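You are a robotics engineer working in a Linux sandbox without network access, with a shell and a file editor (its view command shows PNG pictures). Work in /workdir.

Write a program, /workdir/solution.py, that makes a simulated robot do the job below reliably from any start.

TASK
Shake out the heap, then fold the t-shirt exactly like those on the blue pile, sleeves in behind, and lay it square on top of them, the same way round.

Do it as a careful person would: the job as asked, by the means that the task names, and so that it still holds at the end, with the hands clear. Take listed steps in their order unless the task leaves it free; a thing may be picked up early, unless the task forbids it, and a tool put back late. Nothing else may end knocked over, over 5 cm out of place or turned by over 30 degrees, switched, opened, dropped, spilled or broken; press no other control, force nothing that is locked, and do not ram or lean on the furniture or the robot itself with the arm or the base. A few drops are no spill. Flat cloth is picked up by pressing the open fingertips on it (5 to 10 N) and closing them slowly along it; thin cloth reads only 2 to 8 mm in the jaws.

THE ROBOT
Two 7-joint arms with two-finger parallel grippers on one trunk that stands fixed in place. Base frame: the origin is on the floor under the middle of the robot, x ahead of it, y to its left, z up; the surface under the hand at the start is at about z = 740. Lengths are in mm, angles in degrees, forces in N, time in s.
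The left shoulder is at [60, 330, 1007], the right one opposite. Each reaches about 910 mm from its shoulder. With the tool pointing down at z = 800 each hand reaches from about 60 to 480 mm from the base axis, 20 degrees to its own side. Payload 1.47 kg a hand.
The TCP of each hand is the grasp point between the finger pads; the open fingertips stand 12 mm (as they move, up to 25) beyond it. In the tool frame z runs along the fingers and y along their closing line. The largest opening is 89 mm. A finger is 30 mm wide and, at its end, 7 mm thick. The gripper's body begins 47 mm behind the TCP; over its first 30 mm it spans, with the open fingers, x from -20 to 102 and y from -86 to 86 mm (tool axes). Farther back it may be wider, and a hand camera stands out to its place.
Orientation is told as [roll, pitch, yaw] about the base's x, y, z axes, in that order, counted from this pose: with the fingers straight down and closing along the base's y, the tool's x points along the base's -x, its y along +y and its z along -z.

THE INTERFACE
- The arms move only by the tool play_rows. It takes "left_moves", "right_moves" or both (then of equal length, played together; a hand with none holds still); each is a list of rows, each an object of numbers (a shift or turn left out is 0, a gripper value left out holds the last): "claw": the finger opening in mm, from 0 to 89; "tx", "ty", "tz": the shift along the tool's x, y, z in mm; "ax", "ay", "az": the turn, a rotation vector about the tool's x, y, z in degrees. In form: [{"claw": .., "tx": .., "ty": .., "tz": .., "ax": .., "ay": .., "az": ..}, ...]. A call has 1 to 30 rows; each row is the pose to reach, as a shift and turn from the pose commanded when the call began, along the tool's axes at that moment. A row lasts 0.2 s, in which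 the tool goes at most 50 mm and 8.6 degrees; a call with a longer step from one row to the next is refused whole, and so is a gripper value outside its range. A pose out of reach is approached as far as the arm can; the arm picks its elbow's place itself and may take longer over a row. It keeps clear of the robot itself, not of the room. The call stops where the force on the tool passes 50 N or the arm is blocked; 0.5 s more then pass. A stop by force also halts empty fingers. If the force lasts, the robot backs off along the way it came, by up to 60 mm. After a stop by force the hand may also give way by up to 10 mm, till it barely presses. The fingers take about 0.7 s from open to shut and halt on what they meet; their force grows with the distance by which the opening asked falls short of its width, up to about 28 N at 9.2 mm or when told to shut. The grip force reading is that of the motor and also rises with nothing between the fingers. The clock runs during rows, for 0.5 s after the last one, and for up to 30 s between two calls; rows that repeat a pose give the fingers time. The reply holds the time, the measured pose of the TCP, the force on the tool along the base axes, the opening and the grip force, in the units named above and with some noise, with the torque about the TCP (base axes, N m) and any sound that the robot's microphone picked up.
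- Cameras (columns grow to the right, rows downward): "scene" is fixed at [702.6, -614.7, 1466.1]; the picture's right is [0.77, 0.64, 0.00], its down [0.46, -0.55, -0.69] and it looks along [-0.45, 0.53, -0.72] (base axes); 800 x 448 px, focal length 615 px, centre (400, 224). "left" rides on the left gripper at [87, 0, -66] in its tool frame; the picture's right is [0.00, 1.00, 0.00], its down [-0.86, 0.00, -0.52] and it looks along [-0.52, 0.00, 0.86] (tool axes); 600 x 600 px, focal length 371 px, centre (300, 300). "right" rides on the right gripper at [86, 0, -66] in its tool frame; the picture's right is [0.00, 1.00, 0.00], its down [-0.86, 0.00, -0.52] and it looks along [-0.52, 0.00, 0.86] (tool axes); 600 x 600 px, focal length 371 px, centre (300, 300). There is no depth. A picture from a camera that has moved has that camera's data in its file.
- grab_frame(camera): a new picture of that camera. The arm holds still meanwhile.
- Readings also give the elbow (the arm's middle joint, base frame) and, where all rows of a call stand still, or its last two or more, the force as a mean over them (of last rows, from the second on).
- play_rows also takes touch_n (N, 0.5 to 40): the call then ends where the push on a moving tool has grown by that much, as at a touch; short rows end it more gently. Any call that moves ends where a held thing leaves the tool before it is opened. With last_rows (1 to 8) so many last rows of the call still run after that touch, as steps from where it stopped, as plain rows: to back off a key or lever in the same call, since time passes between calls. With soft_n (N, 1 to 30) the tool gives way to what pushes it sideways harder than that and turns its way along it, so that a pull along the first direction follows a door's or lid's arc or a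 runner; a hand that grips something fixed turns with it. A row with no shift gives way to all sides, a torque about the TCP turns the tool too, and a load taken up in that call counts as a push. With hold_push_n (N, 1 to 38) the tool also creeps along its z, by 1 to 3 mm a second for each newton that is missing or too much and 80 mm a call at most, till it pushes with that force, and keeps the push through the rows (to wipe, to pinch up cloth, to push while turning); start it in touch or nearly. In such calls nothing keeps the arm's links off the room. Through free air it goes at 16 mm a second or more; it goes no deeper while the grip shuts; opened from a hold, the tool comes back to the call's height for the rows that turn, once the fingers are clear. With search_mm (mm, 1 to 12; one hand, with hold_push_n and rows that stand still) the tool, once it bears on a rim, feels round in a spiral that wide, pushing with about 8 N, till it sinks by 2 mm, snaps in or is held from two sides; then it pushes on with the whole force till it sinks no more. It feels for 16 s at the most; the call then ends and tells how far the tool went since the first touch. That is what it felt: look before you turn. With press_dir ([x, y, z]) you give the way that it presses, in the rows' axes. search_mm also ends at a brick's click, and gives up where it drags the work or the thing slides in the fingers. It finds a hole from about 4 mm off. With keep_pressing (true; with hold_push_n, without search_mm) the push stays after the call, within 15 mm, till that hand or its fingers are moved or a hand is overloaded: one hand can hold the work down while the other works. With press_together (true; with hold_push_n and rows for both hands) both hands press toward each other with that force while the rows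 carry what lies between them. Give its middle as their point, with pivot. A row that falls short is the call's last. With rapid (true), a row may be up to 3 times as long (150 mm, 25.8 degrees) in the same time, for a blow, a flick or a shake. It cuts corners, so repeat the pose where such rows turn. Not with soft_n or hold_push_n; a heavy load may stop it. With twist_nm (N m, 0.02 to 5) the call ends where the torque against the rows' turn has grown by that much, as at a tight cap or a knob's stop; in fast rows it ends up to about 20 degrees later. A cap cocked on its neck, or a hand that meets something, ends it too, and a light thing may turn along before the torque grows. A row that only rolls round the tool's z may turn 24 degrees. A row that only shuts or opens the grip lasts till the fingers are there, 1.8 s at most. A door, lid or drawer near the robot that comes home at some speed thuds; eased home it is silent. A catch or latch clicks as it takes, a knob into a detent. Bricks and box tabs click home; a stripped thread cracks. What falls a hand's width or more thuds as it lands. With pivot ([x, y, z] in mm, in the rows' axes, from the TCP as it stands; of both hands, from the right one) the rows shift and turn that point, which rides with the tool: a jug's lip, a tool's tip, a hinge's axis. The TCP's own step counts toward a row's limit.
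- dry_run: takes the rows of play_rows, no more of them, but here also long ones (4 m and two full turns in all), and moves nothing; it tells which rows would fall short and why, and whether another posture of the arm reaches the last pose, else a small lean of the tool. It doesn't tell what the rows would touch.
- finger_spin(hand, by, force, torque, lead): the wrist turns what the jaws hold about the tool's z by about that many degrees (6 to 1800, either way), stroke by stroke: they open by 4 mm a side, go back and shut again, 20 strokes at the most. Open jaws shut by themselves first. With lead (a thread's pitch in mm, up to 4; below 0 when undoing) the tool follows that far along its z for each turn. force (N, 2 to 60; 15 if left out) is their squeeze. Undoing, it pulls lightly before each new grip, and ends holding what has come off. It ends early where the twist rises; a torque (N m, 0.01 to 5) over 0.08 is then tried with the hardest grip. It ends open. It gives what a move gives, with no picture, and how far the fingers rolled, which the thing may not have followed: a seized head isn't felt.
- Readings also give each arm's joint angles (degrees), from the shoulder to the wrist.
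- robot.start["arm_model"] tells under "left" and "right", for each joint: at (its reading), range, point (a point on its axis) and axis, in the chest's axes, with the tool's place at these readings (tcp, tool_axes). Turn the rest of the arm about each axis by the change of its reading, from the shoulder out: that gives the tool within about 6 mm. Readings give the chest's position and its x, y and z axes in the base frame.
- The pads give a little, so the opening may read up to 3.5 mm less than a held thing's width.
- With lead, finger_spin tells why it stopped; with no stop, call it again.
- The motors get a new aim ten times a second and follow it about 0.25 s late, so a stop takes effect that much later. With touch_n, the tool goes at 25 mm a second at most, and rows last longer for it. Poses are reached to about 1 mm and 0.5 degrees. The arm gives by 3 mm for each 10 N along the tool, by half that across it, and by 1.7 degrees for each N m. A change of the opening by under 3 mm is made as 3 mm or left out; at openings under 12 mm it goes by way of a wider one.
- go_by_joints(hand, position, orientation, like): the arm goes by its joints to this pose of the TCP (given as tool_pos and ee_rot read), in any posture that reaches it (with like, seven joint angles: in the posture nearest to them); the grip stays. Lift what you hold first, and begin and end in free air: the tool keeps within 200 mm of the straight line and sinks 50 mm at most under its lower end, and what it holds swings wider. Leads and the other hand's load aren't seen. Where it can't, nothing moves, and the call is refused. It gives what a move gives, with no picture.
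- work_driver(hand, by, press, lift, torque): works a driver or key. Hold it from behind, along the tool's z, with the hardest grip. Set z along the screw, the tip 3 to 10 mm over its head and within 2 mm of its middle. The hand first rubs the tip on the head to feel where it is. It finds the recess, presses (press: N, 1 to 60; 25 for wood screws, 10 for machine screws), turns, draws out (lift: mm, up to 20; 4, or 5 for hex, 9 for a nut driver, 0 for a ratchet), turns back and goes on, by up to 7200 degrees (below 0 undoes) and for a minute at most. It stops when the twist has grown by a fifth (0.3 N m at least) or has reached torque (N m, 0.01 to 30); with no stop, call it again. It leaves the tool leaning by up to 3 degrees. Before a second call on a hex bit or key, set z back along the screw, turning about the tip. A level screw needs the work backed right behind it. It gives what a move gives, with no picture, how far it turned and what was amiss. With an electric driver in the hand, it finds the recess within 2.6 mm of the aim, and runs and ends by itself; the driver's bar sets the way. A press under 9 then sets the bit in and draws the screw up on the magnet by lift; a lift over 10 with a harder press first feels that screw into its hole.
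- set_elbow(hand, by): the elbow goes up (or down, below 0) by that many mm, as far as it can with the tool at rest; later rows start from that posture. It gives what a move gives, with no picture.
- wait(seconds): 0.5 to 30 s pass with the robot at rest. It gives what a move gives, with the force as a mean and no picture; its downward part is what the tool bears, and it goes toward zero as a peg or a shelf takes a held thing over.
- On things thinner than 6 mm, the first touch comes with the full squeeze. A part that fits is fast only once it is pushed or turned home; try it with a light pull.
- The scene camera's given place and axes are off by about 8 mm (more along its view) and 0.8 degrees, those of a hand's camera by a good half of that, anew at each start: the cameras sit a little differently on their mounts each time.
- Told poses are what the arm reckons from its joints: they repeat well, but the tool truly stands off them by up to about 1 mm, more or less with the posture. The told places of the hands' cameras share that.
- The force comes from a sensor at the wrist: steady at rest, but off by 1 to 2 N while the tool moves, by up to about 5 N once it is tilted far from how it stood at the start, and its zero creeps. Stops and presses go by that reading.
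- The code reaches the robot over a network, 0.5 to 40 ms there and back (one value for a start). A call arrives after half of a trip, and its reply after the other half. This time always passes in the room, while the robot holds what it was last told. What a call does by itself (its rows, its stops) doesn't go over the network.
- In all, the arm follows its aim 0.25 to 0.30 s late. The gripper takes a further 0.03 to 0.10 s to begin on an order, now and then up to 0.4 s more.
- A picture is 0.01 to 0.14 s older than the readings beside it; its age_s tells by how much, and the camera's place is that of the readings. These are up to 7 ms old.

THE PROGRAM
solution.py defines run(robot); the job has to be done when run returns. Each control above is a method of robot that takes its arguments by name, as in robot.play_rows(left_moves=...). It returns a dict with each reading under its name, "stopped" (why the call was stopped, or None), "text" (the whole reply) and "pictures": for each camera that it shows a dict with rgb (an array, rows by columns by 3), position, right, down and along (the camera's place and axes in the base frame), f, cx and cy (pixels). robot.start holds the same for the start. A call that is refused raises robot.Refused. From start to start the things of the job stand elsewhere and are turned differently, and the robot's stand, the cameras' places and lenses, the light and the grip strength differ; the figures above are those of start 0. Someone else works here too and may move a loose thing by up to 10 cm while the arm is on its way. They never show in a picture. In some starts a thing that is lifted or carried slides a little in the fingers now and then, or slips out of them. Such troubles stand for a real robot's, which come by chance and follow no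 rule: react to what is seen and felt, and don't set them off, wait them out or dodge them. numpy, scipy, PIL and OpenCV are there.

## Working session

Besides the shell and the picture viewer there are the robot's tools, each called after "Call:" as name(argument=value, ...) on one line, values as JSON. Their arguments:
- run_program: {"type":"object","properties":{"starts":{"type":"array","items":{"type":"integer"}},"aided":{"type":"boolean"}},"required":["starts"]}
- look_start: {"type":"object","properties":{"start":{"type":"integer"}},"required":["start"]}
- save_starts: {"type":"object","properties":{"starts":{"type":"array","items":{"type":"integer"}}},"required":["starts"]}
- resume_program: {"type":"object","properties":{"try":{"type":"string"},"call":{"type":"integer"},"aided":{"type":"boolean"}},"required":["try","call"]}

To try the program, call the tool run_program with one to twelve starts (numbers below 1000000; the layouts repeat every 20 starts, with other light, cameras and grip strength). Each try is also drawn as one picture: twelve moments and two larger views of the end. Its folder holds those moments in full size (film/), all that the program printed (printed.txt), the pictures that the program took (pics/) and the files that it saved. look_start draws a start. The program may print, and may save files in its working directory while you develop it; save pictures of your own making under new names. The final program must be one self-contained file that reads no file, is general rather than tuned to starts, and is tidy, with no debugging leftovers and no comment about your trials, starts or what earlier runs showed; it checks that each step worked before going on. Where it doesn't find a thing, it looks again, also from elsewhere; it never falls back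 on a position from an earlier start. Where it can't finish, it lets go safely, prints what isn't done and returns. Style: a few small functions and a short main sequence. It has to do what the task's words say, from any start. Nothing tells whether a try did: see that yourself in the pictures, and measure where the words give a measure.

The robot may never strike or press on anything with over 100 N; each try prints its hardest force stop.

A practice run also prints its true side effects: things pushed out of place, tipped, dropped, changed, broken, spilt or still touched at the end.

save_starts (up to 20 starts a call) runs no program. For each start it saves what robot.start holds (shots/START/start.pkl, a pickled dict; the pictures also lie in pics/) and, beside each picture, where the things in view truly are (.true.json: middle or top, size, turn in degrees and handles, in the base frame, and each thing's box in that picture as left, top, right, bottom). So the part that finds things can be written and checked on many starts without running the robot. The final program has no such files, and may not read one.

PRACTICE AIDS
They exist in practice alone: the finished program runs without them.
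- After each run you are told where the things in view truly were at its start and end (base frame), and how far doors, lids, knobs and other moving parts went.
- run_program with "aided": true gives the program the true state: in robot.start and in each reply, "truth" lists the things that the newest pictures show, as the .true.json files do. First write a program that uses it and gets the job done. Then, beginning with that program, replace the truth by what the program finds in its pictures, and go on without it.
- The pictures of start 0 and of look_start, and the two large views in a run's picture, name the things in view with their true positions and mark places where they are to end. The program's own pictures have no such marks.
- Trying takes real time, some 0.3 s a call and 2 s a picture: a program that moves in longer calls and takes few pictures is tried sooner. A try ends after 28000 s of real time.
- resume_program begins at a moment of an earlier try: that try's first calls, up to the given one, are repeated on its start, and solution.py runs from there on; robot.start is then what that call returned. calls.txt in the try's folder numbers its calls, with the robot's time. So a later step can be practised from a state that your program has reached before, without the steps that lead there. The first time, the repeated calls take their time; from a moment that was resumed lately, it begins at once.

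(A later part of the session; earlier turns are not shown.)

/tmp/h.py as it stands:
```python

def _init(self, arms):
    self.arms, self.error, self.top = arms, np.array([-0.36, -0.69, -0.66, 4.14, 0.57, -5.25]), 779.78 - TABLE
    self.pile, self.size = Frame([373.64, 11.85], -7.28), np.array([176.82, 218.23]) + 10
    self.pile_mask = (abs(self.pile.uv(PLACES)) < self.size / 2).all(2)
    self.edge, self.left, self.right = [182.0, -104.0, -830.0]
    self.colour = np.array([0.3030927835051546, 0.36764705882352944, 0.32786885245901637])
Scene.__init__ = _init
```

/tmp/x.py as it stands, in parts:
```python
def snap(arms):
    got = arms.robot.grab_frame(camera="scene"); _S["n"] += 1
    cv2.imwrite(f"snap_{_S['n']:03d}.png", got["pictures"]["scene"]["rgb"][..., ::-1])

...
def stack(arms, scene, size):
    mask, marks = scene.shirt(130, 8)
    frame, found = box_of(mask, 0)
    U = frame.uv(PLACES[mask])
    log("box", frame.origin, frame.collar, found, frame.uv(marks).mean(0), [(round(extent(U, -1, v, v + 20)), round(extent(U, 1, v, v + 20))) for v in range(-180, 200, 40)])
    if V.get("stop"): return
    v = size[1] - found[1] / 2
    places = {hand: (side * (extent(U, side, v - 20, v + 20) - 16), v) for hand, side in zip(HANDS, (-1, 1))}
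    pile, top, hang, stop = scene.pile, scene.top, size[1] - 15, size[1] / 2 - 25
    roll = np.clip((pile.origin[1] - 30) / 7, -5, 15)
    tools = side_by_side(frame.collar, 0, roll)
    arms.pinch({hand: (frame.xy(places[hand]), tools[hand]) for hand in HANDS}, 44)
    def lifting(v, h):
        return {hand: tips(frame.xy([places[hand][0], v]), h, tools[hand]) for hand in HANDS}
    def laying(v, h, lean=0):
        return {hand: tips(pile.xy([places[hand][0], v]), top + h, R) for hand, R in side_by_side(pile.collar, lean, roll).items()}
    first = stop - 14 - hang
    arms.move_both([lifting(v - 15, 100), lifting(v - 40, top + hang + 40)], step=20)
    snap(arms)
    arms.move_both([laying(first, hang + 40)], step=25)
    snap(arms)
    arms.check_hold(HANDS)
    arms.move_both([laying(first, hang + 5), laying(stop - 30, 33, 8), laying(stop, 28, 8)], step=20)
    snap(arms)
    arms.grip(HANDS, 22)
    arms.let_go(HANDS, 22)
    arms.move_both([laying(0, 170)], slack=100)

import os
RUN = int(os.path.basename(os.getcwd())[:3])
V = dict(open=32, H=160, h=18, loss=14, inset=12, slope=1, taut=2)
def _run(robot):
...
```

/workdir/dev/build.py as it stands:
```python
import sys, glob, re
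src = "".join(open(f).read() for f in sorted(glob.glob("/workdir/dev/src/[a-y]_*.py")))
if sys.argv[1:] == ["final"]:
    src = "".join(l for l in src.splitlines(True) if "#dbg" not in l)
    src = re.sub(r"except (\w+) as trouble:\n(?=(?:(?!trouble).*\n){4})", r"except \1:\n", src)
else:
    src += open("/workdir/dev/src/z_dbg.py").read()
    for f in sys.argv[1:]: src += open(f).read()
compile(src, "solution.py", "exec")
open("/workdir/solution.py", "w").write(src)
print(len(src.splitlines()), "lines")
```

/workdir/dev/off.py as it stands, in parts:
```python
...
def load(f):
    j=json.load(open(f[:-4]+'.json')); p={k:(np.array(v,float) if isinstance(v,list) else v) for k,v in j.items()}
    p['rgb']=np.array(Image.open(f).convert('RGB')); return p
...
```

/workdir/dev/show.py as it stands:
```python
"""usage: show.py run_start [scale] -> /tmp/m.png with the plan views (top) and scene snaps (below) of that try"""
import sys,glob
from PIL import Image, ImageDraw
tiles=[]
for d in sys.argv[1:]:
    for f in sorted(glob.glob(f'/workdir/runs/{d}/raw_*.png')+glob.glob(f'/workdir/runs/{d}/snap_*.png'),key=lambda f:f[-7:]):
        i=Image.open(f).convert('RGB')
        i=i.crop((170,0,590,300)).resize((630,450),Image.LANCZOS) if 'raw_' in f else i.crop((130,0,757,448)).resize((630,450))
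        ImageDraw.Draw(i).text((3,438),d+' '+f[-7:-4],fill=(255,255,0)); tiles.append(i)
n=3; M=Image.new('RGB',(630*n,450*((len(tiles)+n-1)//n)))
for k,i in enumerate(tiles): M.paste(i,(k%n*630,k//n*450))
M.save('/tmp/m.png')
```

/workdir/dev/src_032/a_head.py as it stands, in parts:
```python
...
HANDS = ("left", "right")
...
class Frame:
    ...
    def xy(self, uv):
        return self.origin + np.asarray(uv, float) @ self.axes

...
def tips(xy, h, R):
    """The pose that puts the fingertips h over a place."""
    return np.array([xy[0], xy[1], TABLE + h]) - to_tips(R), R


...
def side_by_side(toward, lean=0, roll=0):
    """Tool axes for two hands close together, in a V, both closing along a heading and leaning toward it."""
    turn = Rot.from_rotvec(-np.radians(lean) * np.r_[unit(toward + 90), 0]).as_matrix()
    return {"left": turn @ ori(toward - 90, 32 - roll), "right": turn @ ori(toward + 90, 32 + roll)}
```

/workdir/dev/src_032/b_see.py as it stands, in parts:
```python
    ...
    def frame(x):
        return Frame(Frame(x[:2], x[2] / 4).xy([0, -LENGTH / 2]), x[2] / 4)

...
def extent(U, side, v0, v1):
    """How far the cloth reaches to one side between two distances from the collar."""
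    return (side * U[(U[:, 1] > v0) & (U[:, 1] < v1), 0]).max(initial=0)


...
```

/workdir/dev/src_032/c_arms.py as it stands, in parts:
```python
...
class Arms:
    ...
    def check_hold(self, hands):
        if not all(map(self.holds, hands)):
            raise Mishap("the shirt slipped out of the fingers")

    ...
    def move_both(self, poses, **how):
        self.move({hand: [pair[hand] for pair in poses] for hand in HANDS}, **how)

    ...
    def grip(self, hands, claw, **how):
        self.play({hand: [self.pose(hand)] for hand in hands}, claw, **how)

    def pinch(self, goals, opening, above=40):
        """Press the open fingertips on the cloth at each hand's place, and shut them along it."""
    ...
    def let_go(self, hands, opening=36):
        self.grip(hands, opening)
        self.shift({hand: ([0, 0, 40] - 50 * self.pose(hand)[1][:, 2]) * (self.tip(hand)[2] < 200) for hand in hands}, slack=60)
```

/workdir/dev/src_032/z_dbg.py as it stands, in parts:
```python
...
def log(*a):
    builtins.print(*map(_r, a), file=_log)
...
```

```bash
cd /workdir; for r in 036 037 038; do grep -v "claw89\|joints\|claw32\|claw4" runs/${r}_start37/log.txt | cut -c1-220 | sed 's/stopped in row.*now l/touch/'; done; python3 dev/show.py 036_start37 037_start37 038_start37
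```

```text
{'open': 32, 'H': 150, 'h': 18, 'loss': 4, 'inset': 12, 'slope': 1, 'taut': 2, 'stop': 1}
#3 look [[[226.0, -196.0, 742.0], [212.0, -361.0, 757.0], [533.0, -476.0, 747.0], [531.0, -207.0, 742.0]], [631.0, -239.0, 742.0], 0.73, 767.0]
second [642.09, -234.64] -0.09 [2.95, 137.62] [[97, 147], [97, 212], [92, 248], [92, 220], [92, 154], [90, 152], [92, 148], [94, 146], [96, 144], [94, 140]]
#8 [205s 247]   | l [223, -322, 40] F[0.2, -0.7, 0.3] w31.5 g0 j93 | r [611, -322, 41] F[-0.1, 0.2, 0.0] w31.9 g0 j0
#9 [211s 249] touch_n touchi | l [224, -321, 2] F[0.3, -1.1, 1.6] w31.5 g0 j94
#10 [237s 255] hold_push_n press_dir claw0  | l [224, -323, 2] F[0.1, -0.4, 6.4] w3.6 g4 j94
#11 [249s 257] touch_n touch | r [611, -322, 2] F[-0.2, 0.1, 1.4] w32.3 g0 j1
#12 [282s 263] hold_push_n press_dir claw0  | r [612, -322, 2] F[-1.3, 0.2, 8.1] w4.8 g4 j1
#13 [286s 264]  claw0  | l [224, -322, 2] F[0.8, -0.8, 1.7] w3.1 g4 j94 | r [612, -322, 2] F[-1.4, 0.2, 8.1] w4.8 g3 j1
#14 [300s 266]   | l [224, -301, 50] F[0.4, -0.6, -0.1] w2.1 g28 j94 | r [610, -302, 47] F[0.0, 0.4, -0.1] w3.1 g28 j3
#15 [319s 268] touch_n  | l [219, -301, 50] F[1.3, -0.5, -0.4] w2.1 g28 j94 | r [634, -302, 47] F[-1.2, 0.4, 0.1] w3.1 g28 j0
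#16 [340s 271]   | l [219, -186, 150] F[1.5, -0.6, -0.2] w2.1 g28 j88 | r [635, -186, 151] F[-1.3, 0.2, -0.1] w3.1 g28 j13
#18 [365s 273]   | l [220, -318, 19] F[1.3, -0.8, 0.1] w2.1 g28 j93 | r [634, -318, 17] F[-1.3, 0.4, 0.0] w3.1 g28 j-2
#19 [371s 274]  claw22  | l [219, -317, 18] F[0.0, -0.5, 0.2] w22.1 g0 j94 | r [634, -318, 18] F[-0.3, 0.3, 0.1] w22.5 g0 j-2
#20 [378s 276]   | l [221, -332, 91] F[0.5, -0.6, -0.3] w22.1 g0 j96 | r [634, -333, 89] F[-0.2, 0.2, 0.0] w22.5 g0 j-2
UNTWIST left [-77.7, 64.5, 138.6, 123.2, -46.9, 102.5, 49.2]
UNTWISTED left [-33.1, -44.4, 32.6, 126.2, 25.8, 84.0, -22.3]
#24 look [[[236.0, -210.0, 742.0], [218.0, -324.0, 742.0], [542.0, -242.0, 751.0], [532.0, -210.0, 742.0]], [640.0, -247.0, 742.0], 0.55, 771.0]
box [428.23, -240.65] 2.16 [193.11, 439.2] [7.88, -82.55] [[93, 96], [92, 95], [90, 93], [91, 94], [95, 92], [94, 94], [94, 97], [95, 96], [97, 96], [94, 97]]
{'open': 40, 'H': 110, 'h': 18, 'loss': 4, 'inset': 5, 'slope': 1, 'taut': 2, 'stop': 1}
#3 look [[[226.0, -196.0, 742.0], [212.0, -361.0, 757.0], [533.0, -476.0, 747.0], [531.0, -207.0, 742.0]], [631.0, -239.0, 742.0], 0.73, 767.0]
second [642.09, -234.64] -0.09 [2.91, 137.57] [[97, 147], [97, 212], [92, 248], [92, 220], [92, 154], [90, 152], [92, 148], [94, 146], [96, 142], [94, 140]]
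#8 [9s 247]   | l [217, -322, 39] F[0.0, -0.3, 0.2] w39.7 g0 j100 | r [611, -322, 40] F[0.0, 0.4, 0.0] w40.3 g0 j1
#9 [16s 250] touch_n touchi | l [216, -322, 2] F[0.0, -0.9, 2.0] w39.7 g0 j100
#10 [43s 255] hold_push_n press_dir claw0  | l [217, -323, 2] F[0.6, -1.4, 6.8] w3.6 g12 j100
#11 [59s 258] touch_n touch | r [611, -322, 2] F[0.3, 0.1, 1.1] w40.3 g0 j1
#12 [96s 264] hold_push_n press_dir claw0  | r [613, -322, 2] F[-1.0, 0.4, 6.7] w3.6 g10 j1
#13 [101s 264]  claw0  | l [217, -323, 2] F[0.3, -0.7, 1.6] w3.6 g11 j100 | r [613, -322, 2] F[-1.0, 0.3, 6.7] w3.6 g11 j1
#14 [110s 266]   | l [217, -308, 38] F[0.5, -0.7, -0.3] w3.6 g12 j100 | r [610, -308, 34] F[-0.1, 0.4, 0.1] w3.6 g10 j2
#15 [119s 268] touch_n  | l [215, -308, 38] F[1.7, -0.6, 0.0] w3.6 g12 j101 | r [633, -308, 34] F[-1.8, 0.3, -0.1] w3.6 g10 j-1
#16 [126s 270]   | l [214, -225, 111] F[2.1, -0.5, -0.3] w3.6 g12 j103 | r [635, -226, 110] F[-1.8, 0.5, 0.1] w3.6 g10 j9
#18 [136s 272]   | l [214, -318, 17] F[1.3, -0.4, 0.3] w3.6 g12 j100 | r [633, -318, 18] F[-1.1, 0.5, -0.1] w3.6 g10 j-2
#19 [140s 273]  claw22  | l [214, -318, 16] F[0.3, -0.5, 0.3] w21.6 g0 j100 | r [633, -318, 18] F[-0.3, 0.3, 0.0] w21.6 g0 j-1
#20 [145s 275]   | l [215, -332, 87] F[0.0, -0.7, -0.3] w21.6 g0 j100 | r [633, -334, 90] F[-0.1, 0.1, -0.4] w21.6 g0 j-2
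UNTWIST left [-61.5, 76.2, 141.5, 121.0, -55.8, 117.1, 59.6]
UNTWISTED left [-32.7, -44.3, 32.4, 126.3, 25.8, 83.8, -22.0]
#24 look [[[239.0, -214.0, 742.0], [226.0, -334.0, 742.0], [541.0, -288.0, 741.0], [535.0, -212.0, 742.0]], [639.0, -249.0, 742.0], 0.54, 768.0]
box [432.92, -244.1] 2.45 [192.79, 437.31] [8.61, -81.72] [[89, 96], [91, 96], [90, 96], [92, 95], [94, 94], [96, 93], [96, 93], [95, 95], [96, 96], [92, 96]]
{'open': 44, 'H': 140, 'h': 18, 'loss': 0, 'inset': 18, 'slope': 0.8, 'taut': 2, 'stop': 1}
#3 look [[[226.0, -196.0, 742.0], [212.0, -361.0, 757.0], [533.0, -476.0, 747.0], [531.0, -207.0, 742.0]], [631.0, -239.0, 742.0], 0.73, 767.0]
second [644.17, -236.21] -0.18 [2.42, 139.08] [[98, 144], [98, 210], [94, 246], [92, 220], [92, 154], [92, 151], [91, 149], [95, 147], [97, 143], [95, 141]]
#8 [8s 247]   | l [229, -323, 41] F[-0.1, -0.4, 0.2] w43.7 g0 j90 | r [613, -324, 40] F[0.0, 0.4, 0.1] w44.3 g0 j1
#9 [16s 250] touch_n touchi | l [229, -322, 2] F[-0.1, -1.1, 1.7] w43.7 g0 j90
#10 [26s 252] hold_push_n press_dir claw0  | l [230, -324, 2] F[0.4, -0.7, 6.7] w3.6 g28 j90
#11 [38s 254] touch_n touch | r [614, -323, 1] F[0.1, 0.2, 1.2] w44.3 g0 j1
#12 [50s 256] hold_push_n press_dir claw0  | r [614, -323, 2] F[-0.5, 1.1, 6.4] w3.1 g28 j1
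#13 [56s 258]   | l [231, -307, 48] F[0.4, -0.6, -0.1] w3.1 g28 j90 | r [612, -310, 44] F[-0.2, 0.1, -0.2] w3.1 g28 j3
#14 [68s 260] touch_n touch | l [216, -307, 48] F[1.7, -0.5, 0.2] w3.1 g28 j106 | r [626, -309, 44] F[-1.8, 0.4, -0.3] w3.1 g28 j-0
#15 [78s 263]   | l [217, -225, 140] F[1.7, -0.8, 0.1] w3.1 g28 j112 | r [627, -227, 140] F[-1.8, 0.2, -0.3] w3.1 g28 j9
#17 [89s 265]   | l [216, -322, 18] F[1.7, -0.7, 0.2] w3.1 g28 j105 | r [626, -323, 18] F[-1.9, 0.8, 0.4] w3.1 g28 j-3
#18 [95s 267]  claw22  | l [216, -322, 17] F[0.0, -0.5, 0.4] w22.5 g0 j105 | r [627, -323, 18] F[-0.2, 0.4, 0.2] w22.1 g0 j-3
#19 [100s 268]   | l [216, -337, 89] F[-0.1, -0.7, 0.0] w22.5 g0 j101 | r [626, -339, 90] F[-0.3, 0.2, 0.0] w22.1 g0 j-4
UNTWIST left [-47.0, 85.7, 146.9, 118.8, -62.5, 130.9, 67.1]
UNTWISTED left [-32.9, -44.4, 32.4, 126.2, 25.8, 83.9, -22.2]
#23 look [[[225.0, -205.0, 742.0], [218.0, -356.0, 747.0], [513.0, -266.0, 741.0], [527.0, -212.0, 741.0]], [622.0, -262.0, 742.0], 0.56, 770.0]
box [411.66, -247.3] 0.9 [203.38, 445.85] [4.96, -86.34] [[93, 98], [95, 97], [96, 96], [99, 96], [101, 93], [102, 90], [101, 90], [101, 91], [102, 89], [98, 102]]
```

View /tmp/m.png

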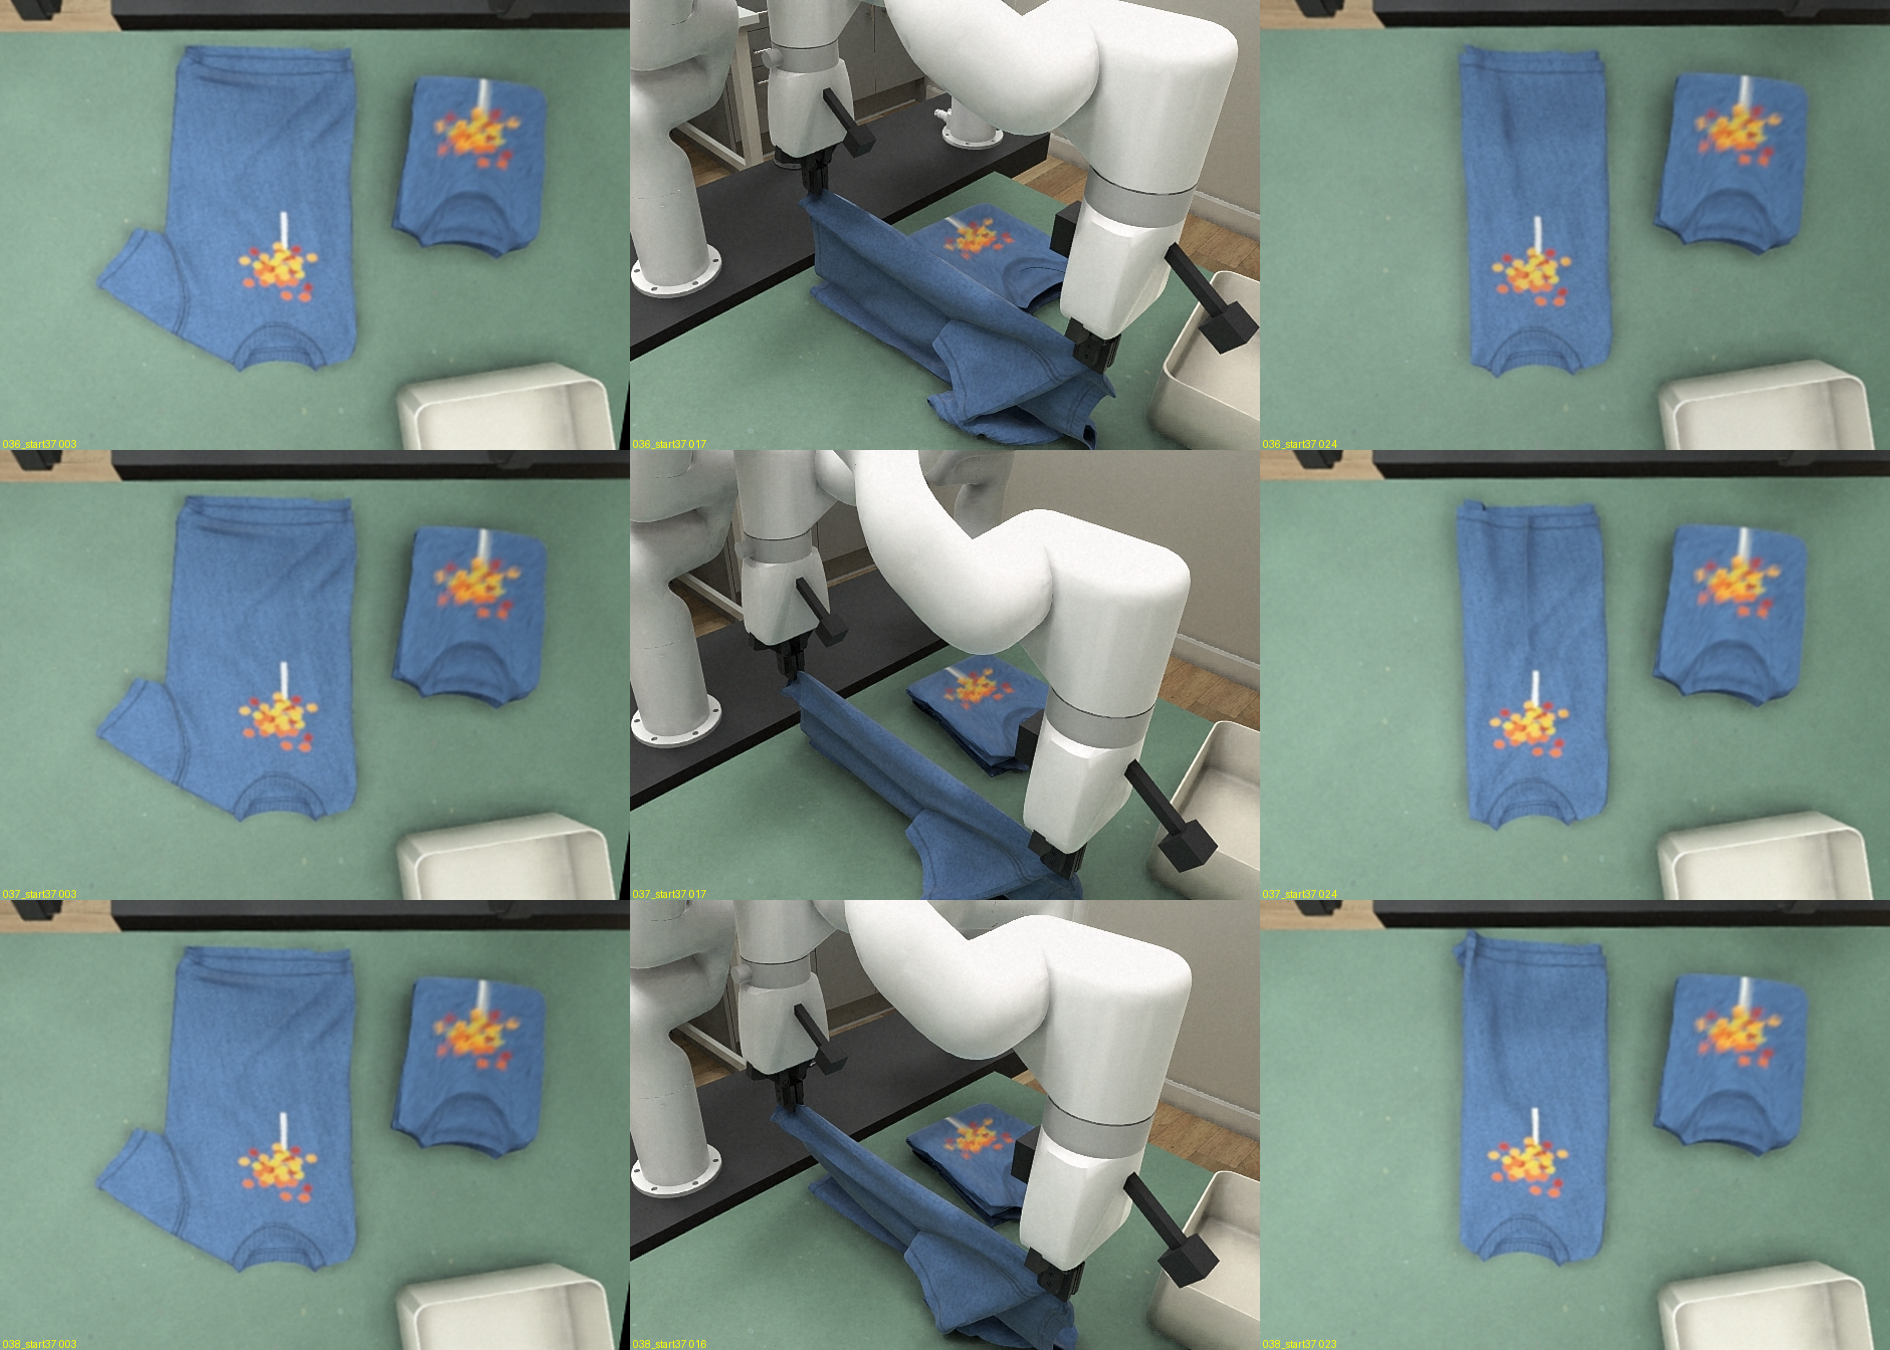

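```bash
cd /workdir; python3 - <<'E'
s=open('/tmp/x.py').read()
a=s.index("    v = size[1] - found[1] / 2"); b=s.index("import os")
s=s[:a]+'''    v = size[1] - found[1] / 2 + V["dv"]
    places = {hand: (side * (extent(U, side, v - 20, v + 20) - V["side"]), v) for hand, side in zip(HANDS, (-1, 1))}
    pile, top, hang, stop = scene.pile, scene.top, size[1] - 15, size[1] / 2 - V["stop_at"]
    roll = np.clip((pile.origin[1] - 30) / 7, -5, 15)
    tools = side_by_side(frame.collar, 0, roll)
    arms.pinch({hand: (frame.xy(places[hand]), tools[hand]) for hand in HANDS}, V["wide"])
    def lifting(v, h):
        return {hand: tips(frame.xy([places[hand][0], v]), h, tools[hand]) for hand in HANDS}
    def laying(v, h, lean=0):
        return {hand: tips(pile.xy([places[hand][0], v]), top + h, R) for hand, R in side_by_side(pile.collar, lean, roll).items()}
    first = stop - 14 - hang
    arms.move_both([lifting(v - 5, 50)], step=20)
    places = {hand: (u + np.sign(u) * V["spread"], v) for hand, (u, v) in places.items()}
    arms.move_both([lifting(v - 15, 100), lifting(v - 40, top + hang + 40)], step=20)
    arms.move_both([laying(first, hang + 40)], step=25)
    snap(arms)
    arms.check_hold(HANDS)
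    arms.move_both([laying(first, hang + 5), laying(stop - 30, V["hs"] + 5, V["lean"]), laying(stop, V["hs"], V["lean"])], step=20)
    snap(arms)
    arms.grip(HANDS, 20)
    arms.move_both([laying(stop + V["back"], V["hs"] + 4, V["lean"])])
    arms.let_go(HANDS, 20)
    arms.move_both([laying(0, 170)], slack=100)

'''+s[b:]
s=s.replace("slope=1, taut=2)","slope=1, taut=2, dv=0, side=16, wide=44, spread=4, stop_at=20, hs=24, lean=8, back=20)")
open('/tmp/x.py','w').write(s)
E
cat > /tmp/s.py <<'E'
STAGE=3
V.update({39: dict(), 40: dict(side=10, wide=32, spread=3, hs=18), 41: dict(side=22, wide=54, spread=8, lean=16)}[RUN]); log(V)
E
python3 dev/build.py /tmp/h.py /tmp/x.py /tmp/s.py; tail -2 runs/036_start37/calls.txt; python3 - <<'E'
import json,glob,numpy as np
seen={}
for f in sorted(glob.glob('/workdir/shots/*/pics/*scene*.true.json')):
    T=json.load(open(f))['things']; s=f.split('/')[3]
    o=[]
    for t in T:
        if 'shirt' not in t['name']:
            a=np.radians(t['yaw']); ax=np.array([[np.cos(a),np.sin(a)],[-np.sin(a),np.cos(a)]])
            C=np.array([[i*t['size'][0]/2,j*t['size'][1]/2] for i in(-1,1) for j in (-1,1)])@ax+t['centre'][:2]
            o.append((t['name'],C[np.argsort(C[:,1])[:2]].round().astype(int).tolist(),t['size'][2]))
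    p=max((t for t in T if t['name'].startswith('folded')),key=lambda t:t['centre'][2])
    print(s,p['centre'],p['yaw']+90,p['size'],o)
E
```

```text
872 lines
131 286.5 s play_rows
132 286.5 s grab_frame
0 [370.0, 54.0, 771.0] -23.0 [189.0, 229.0, 21.0] [('washing basket', [[911, -52], [611, -31]], 85.0)]
1 [422.0, 51.0, 771.0] -19.0 [189.0, 229.0, 21.0] [('washing basket', [[639, 4], [939, 14]], 85.0)]
10 [406.0, 41.0, 771.0] 20.0 [189.0, 229.0, 21.0] []
11 [481.0, 62.0, 771.0] 13.0 [189.0, 229.0, 21.0] [('washing basket', [[948, 21], [648, 21]], 85.0)]
12 [345.0, 48.0, 771.0] 1.0 [189.0, 229.0, 21.0] [('washing basket', [[908, -78], [614, -20]], 85.0)]
13 [468.0, 146.0, 771.0] 6.0 [189.0, 229.0, 21.0] []
14 [397.0, 115.0, 771.0] -21.0 [189.0, 229.0, 21.0] []
15 [398.0, 49.0, 771.0] 7.0 [189.0, 229.0, 21.0] [('washing basket', [[897, -58], [599, -16]], 85.0)]
16 [392.0, 6.0, 771.0] -14.0 [189.0, 229.0, 21.0] []
17 [372.0, 12.0, 771.0] -7.0 [189.0, 229.0, 21.0] [('washing basket', [[663, -84], [961, -42]], 85.0)]
18 [430.0, 110.0, 771.0] 12.0 [189.0, 229.0, 21.0] [('blue ringed brush', [[630, -772], [610, -772]], 170.0)]
19 [436.0, 58.0, 771.0] -15.0 [189.0, 229.0, 21.0] [('washing basket', [[947, -37], [649, -10]], 85.0)]
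2 [400.0, 73.0, 771.0] 8.0 [189.0, 229.0, 21.0] []
3 [371.0, -23.0, 771.0] 15.0 [189.0, 229.0, 21.0] []
4 [431.0, 165.0, 771.0] -14.0 [189.0, 229.0, 21.0] []
5 [437.0, 121.0, 771.0] 14.0 [189.0, 229.0, 21.0] []
6 [351.0, 76.0, 771.0] 7.0 [189.0, 229.0, 21.0] []
7 [379.0, 36.0, 771.0] 29.0 [189.0, 229.0, 21.0] []
8 [347.0, 98.0, 771.0] 1.0 [189.0, 229.0, 21.0] []
9 [392.0, 62.0, 771.0] 27.0 [189.0, 229.0, 21.0] [('washing basket', [[912, -22], [614, 5]], 85.0)]
```

Call:
resume_program(try="036_start37", call=132, aided=true)

```text
start 37: the program ran to its end; ended at 330 s after 24 calls; force stops 0; side effects: none; picture: runs/039_start37/film.png
truly, at the start (base frame, mm): blue painting t-shirt middle [518.0, -241.0, 772.0], its own corners (two of the hem, then the upper outer ends) [[439.0, -245.0, 741.0], [511.0, -236.0, 741.0], [567.0, -339.0, 741.0], [463.0, -164.0, 741.0]], the middle of its top edge [602.0, -263.0, 745.0], 20% lying open; folded painting t-shirt middle [372.0, 12.0, 771.0], turned -97.0 degrees; folded painting t-shirt middle [382.0, 9.0, 750.0], turned -99.0 degrees; washing basket middle [796.0, 51.0, 782.0], turned 98.0 degrees
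truly, at the end (base frame, mm): blue painting t-shirt middle [361.0, 10.0, 793.0], its own corners (two of the hem, then the upper outer ends) [[437.0, 80.0, 789.0], [424.0, -96.0, 746.0], [402.0, -9.0, 796.0], [402.0, 42.0, 799.0]], the middle of its top edge [475.0, -21.0, 783.0], 33% lying open; folded painting t-shirt middle [372.0, 12.0, 771.0], turned -97.0 degrees; folded painting t-shirt middle [382.0, 9.0, 750.0], turned -99.0 degrees
```

Call:
resume_program(try="036_start37", call=132, aided=true)

```text
start 37: the program ran to its end; ended at 338 s after 25 calls; force stops 0; side effects: none; picture: runs/040_start37/film.png
truly, at the start (base frame, mm): blue painting t-shirt middle [518.0, -241.0, 772.0], its own corners (two of the hem, then the upper outer ends) [[439.0, -245.0, 741.0], [511.0, -236.0, 741.0], [567.0, -339.0, 741.0], [463.0, -164.0, 741.0]], the middle of its top edge [602.0, -263.0, 745.0], 20% lying open; folded painting t-shirt middle [372.0, 12.0, 771.0], turned -97.0 degrees; folded painting t-shirt middle [382.0, 9.0, 750.0], turned -99.0 degrees; washing basket middle [796.0, 51.0, 782.0], turned 98.0 degrees
truly, at the end (base frame, mm): blue painting t-shirt middle [370.0, 13.0, 791.0], its own corners (two of the hem, then the upper outer ends) [[453.0, 116.0, 763.0], [422.0, -89.0, 771.0], [417.0, -14.0, 795.0], [418.0, 68.0, 791.0]], the middle of its top edge [477.0, -18.0, 783.0], 34% lying open; folded painting t-shirt middle [372.0, 12.0, 771.0], turned -97.0 degrees; folded painting t-shirt middle [382.0, 9.0, 750.0], turned -99.0 degrees
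```

Call:
resume_program(try="036_start37", call=132, aided=true)

```text
start 37: the program ran to its end; ended at 322 s after 18 calls; force stops 0; side effects: class shirt is still touched; picture: runs/041_start37/film.png
truly, at the start (base frame, mm): blue painting t-shirt middle [518.0, -241.0, 772.0], its own corners (two of the hem, then the upper outer ends) [[439.0, -245.0, 741.0], [511.0, -236.0, 741.0], [567.0, -339.0, 741.0], [463.0, -164.0, 741.0]], the middle of its top edge [602.0, -263.0, 745.0], 20% lying open; folded painting t-shirt middle [372.0, 12.0, 771.0], turned -97.0 degrees; folded painting t-shirt middle [382.0, 9.0, 750.0], turned -99.0 degrees; washing basket middle [796.0, 51.0, 782.0], turned 98.0 degrees
truly, at the end (base frame, mm): blue painting t-shirt middle [358.0, 13.0, 796.0], its own corners (two of the hem, then the upper outer ends) [[428.0, 97.0, 789.0], [424.0, -68.0, 792.0], [402.0, -7.0, 784.0], [397.0, 46.0, 793.0]], the middle of its top edge [469.0, -16.0, 783.0], 33% lying open; folded painting t-shirt middle [372.0, 12.0, 771.0], turned -97.0 degrees; folded painting t-shirt middle [382.0, 9.0, 750.0], turned -99.0 degrees
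EXC
```

```bash
cd /workdir; for r in 039 040 041; do grep -v "claw89\|joints\|claw32\|claw4\|touch_n\|look" runs/${r}_start37/log.txt | cut -c1-220; done; for r in 039 040 041; do rm runs/${r}_start37/raw_003.png; done; python3 dev/show.py 039_start37 040_start37 041_start37
```

```text
{'open': 32, 'H': 160, 'h': 18, 'loss': 14, 'inset': 12, 'slope': 1, 'taut': 2, 'dv': 0, 'side': 16, 'wide': 44, 'spread': 4, 'stop_at': 20, 'hs': 24, 'lean': 8, 'back': 20}
box [430.32, -241.58] 2.12 [191.65, 439.18] [7.36, -82.44] [[92, 95], [93, 94], [91, 94], [92, 93], [94, 93], [95, 94], [95, 96], [94, 95], [96, 95], [95, 96]]
#6 [181s 295]   | l [419, -163, 40] F[-0.3, -0.5, 0.4] w44.3 g0 j-46 | r [424, -320, 39] F[0.3, 0.0, -0.3] w44.3 g0 j-118
#8 [197s 299] hold_push_n press_dir claw0  | l [420, -164, 4] F[-1.0, 0.8, 7.9] w5.2 g28 j-47
#10 [222s 303] hold_push_n press_dir claw0  | r [426, -319, 4] F[-0.3, 0.2, 6.3] w6.1 g18 j-116
#11 [229s 304]   | l [424, -164, 49] F[-0.3, -0.4, 0.2] w5.2 g28 j-46 | r [428, -319, 47] F[-0.2, 0.1, -0.4] w5.7 g17 j-117
#12 [247s 308]   | l [459, -158, 293] F[-0.2, 0.0, -0.3] w5.2 g28 j-44 | r [464, -321, 294] F[0.0, 0.4, -0.4] w5.7 g17 j-96
#13 [266s 311]   | l [516, 76, 292] F[-0.2, -0.5, -0.1] w4.8 g27 j-90 | r [496, -87, 292] F[0.1, 0.5, -0.2] w5.7 g18 j-71
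#15 [297s 317]   | l [291, 106, 64] F[0.2, -0.2, 0.3] w4.8 g28 j-135 | r [270, -57, 64] F[0.1, 0.1, 0.0] w5.7 g17 j-66
#17 [303s 318]  claw20  | l [291, 106, 64] F[-0.3, -0.1, 0.3] w19.9 g0 j-135 | r [270, -57, 64] F[-0.3, 0.3, 0.1] w19.5 g0 j-66
#18 [309s 319]   | l [271, 108, 67] F[0.1, -0.1, 0.1] w19.9 g0 j-130 | r [250, -55, 68] F[0.1, 0.1, 0.1] w19.5 g0 j-63
#19 [312s 320]  claw20  | l [271, 108, 67] F[-0.3, -0.2, 0.2] w19.9 g0 j-130 | r [250, -55, 68] F[0.2, 0.2, 0.0] w19.5 g0 j-63
#20 [316s 321]   | l [269, 137, 148] F[-0.4, -0.3, 0.4] w19.9 g0 j-113 | r [241, -78, 151] F[0.1, 0.4, 0.1] w19.5 g0 j-53
#21 [318s 323]   | l [384, 94, 210] F[-0.3, -0.3, 0.4] w19.9 g0 j-105 | r [363, -68, 209] F[-0.2, 0.3, 0.0] w19.5 g0 j-67
CHECK 20.4 [-111.42, -111.9] [113.81, 120.93] 592 [14.24, 15.91] [186.82, 228.23]
RESULT {'corners': [[92.0, 113.0], [105.0, -96.0], [-95.0, -95.0], [-98.0, 106.0]], 'neck': [20.0, -106.0], 'own': [[-75.0, -56.0], [101.0, -65.0], [17.0, -32.0], [-33.0, -26.0]], 'top': 818.0, 'est': [[-0.0, -2.0], 0]}
{'open': 32, 'H': 160, 'h': 18, 'loss': 14, 'inset': 12, 'slope': 1, 'taut': 2, 'dv': 0, 'side': 10, 'wide': 32, 'spread': 3, 'stop_at': 20, 'hs': 18, 'lean': 8, 'back': 20}
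box [430.95, -243.2] 1.66 [192.12, 438.98] [5.78, -82.46] [[95, 92], [94, 91], [93, 92], [94, 92], [95, 91], [96, 92], [96, 95], [95, 96], [96, 95], [95, 96]]
#6 [7s 295]   | l [419, -157, 40] F[-0.1, -0.5, 0.2] w31.5 g0 j-47 | r [425, -325, 40] F[-0.2, 0.1, 0.3] w31.5 g0 j-118
#8 [38s 303] hold_push_n press_dir claw0  | l [421, -159, 4] F[-0.5, 0.5, 6.9] w5.2 g7 j-48
#10 [61s 307] hold_push_n press_dir claw0  | r [426, -326, 3] F[0.8, 0.9, 6.2] w3.6 g28 j-115
#11 [66s 308]  claw0  | l [421, -158, 4] F[-0.7, -0.2, 2.0] w5.2 g8 j-48 | r [426, -326, 4] F[0.9, 1.0, 6.2] w3.6 g28 j-115
#12 [72s 309]   | l [425, -158, 50] F[-0.4, -0.4, -0.1] w5.2 g7 j-47 | r [429, -325, 48] F[-0.3, 0.2, -0.3] w3.1 g27 j-116
#13 [85s 312]   | l [460, -153, 292] F[-0.2, 0.1, -0.2] w5.2 g7 j-46 | r [464, -327, 293] F[-0.1, 0.5, -0.3] w3.1 g28 j-96
#14 [100s 316]   | l [516, 83, 294] F[-0.4, -0.2, -0.2] w5.2 g7 j-89 | r [496, -91, 293] F[-0.1, 0.4, -0.4] w3.1 g28 j-71
#16 [138s 322]   | l [291, 113, 58] F[0.1, -0.4, 0.5] w4.8 g7 j-137 | r [270, -60, 58] F[0.1, 0.2, 0.2] w3.1 g28 j-69
#18 [145s 323]  claw20  | l [291, 113, 58] F[-0.2, -0.3, 0.4] w19.9 g0 j-137 | r [269, -60, 58] F[-0.2, 0.1, 0.1] w19.9 g0 j-69
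#19 [152s 324]   | l [271, 115, 62] F[-0.5, 0.0, 0.6] w19.9 g0 j-132 | r [249, -58, 62] F[0.0, 0.4, 0.2] w19.9 g0 j-66
#20 [155s 325]  claw20  | l [272, 115, 62] F[-0.4, 0.0, 0.6] w19.9 g0 j-132 | r [249, -58, 62] F[-0.1, 0.2, 0.2] w19.9 g0 j-66
#21 [168s 328]   | l [270, 144, 142] F[-0.5, -0.1, 0.6] w19.9 g0 j-114 | r [240, -82, 144] F[-0.2, 0.3, 0.1] w19.9 g0 j92
#22 [170s 330]   | l [385, 100, 210] F[-0.4, -0.3, 0.4] w19.9 g0 j-106 | r [364, -72, 210] F[-0.2, 0.5, -0.2] w19.9 g0 j99
CHECK 22.81 [-113.87, -111.6] [116.22, 115.15] 624 [13.6, 15.45] [186.82, 228.23]
RESULT {'corners': [[98.0, 108.0], [104.0, -97.0], [-95.0, -103.0], [-94.0, 107.0]], 'neck': [17.0, -108.0], 'own': [[-113.0, -68.0], [94.0, -62.0], [20.0, -48.0], [-61.0, -39.0]], 'top': 816.0, 'est': [[-0.0, -2.0], 0]}
{'open': 32, 'H': 160, 'h': 18, 'loss': 14, 'inset': 12, 'slope': 1, 'taut': 2, 'dv': 0, 'side': 22, 'wide': 54, 'spread': 8, 'stop_at': 20, 'hs': 24, 'lean': 16, 'back': 20}
box [430.23, -241.28] 2.18 [192.19, 439.2] [7.81, -82.82] [[91, 95], [92, 94], [90, 94], [92, 93], [93, 93], [95, 94], [94, 96], [95, 95], [95, 93], [95, 96]]
#4 [5s 291]  claw54  | r [426, -311, 80] F[0.3, 0.5, 0.2] w54.0 g0 j-115
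#5 [7s 295]  claw54  | l [418, -168, 79] F[-0.6, -0.2, 0.4] w54.0 g0 j-44
#6 [7s 296]   | l [419, -170, 41] F[-0.2, -0.4, 0.9] w54.0 g0 j-44 | r [425, -312, 40] F[-0.1, 0.4, 0.1] w54.0 g0 j-119
#8 [22s 300] hold_push_n press_dir claw0  | l [420, -170, 5] F[0.3, -0.5, 6.5] w6.7 g17 j-45
#10 [47s 304] hold_push_n press_dir claw0  | r [424, -313, 4] F[-1.4, 0.8, 8.1] w6.7 g18 j-116
#11 [58s 306]   | l [423, -170, 50] F[-0.1, -0.1, 0.1] w6.7 g16 j-44 | r [429, -312, 48] F[0.0, 0.4, -0.1] w6.1 g15 j-117
#12 [74s 310]   | l [460, -159, 293] F[0.2, -1.6, 0.3] w6.7 g16 j-44 | r [465, -320, 294] F[0.0, 2.2, -0.3] w6.1 g16 j-96
#13 [90s 313]   | l [516, 73, 293] F[-0.4, -1.5, -0.1] w6.7 g17 j-88 | r [496, -85, 293] F[0.1, 1.9, -0.3] w6.1 g16 j-72
#15 [118s 318]   | l [290, 105, 63] F[-0.1, -1.4, 0.6] w6.7 g16 j-143 | r [270, -55, 64] F[0.5, 1.8, -0.2] w6.1 g15 j-55
#17 [126s 320]  claw20  | l [291, 105, 64] F[-0.3, 0.0, 0.4] w19.5 g0 j-144 | r [269, -54, 64] F[-0.2, 0.1, 0.1] w19.9 g0 j-55
#18 [134s 322]   | l [291, 105, 64] F[-0.3, 0.1, 0.2] w19.5 g0 j-144 | r [251, -52, 68] F[-0.1, 0.4, -0.2] w19.9 g0 j-50
SHORT ["left hand out of reach, approached as far as the arm can: row 1 (row 1: the arm would meet the robot's body; short by 21.0 mm and 0.0 degrees)"] [[11.0, -29.2, 32.1, 172.5, 95.7, 33.2, -144.0], [73.9, -18.8, -7.4
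Traceback (most recent call last):
  File "solution.py", line 770, in run
    _run(robot)
    ~~~~^^^^^^^
  File "solution.py", line 869, in _run
    stack(arms, scene, size)
    ~~~~~^^^^^^^^^^^^^^^^^^^
  File "solution.py", line 839, in stack
    arms.move_both([laying(stop + V["back"], V["hs"] + 4, V["lean"])])
    ~~~~~~~~~~~~~~^^^^^^^^^^^^^^^^^^^^^^^^^^^^^^^^^^^^^^^^^^^^^^^^^^^^
  File "solution.py", line 307, in move_both
    self.move({hand: [pair[hand] for pair in poses] for hand in HANDS}, **how)
    ~~~~~~~~~^^^^^^^^^^^^^^^^^^^^^^^^^^^^^^^^^^^^^^^^^^^^^^^^^^^^^^^^^^^^^^^^^
  File "solution.py", line 304, in move
    raise Mishap("a hand fell short of its aim")
<run_path>.Mishap: a hand fell short of its aim
```

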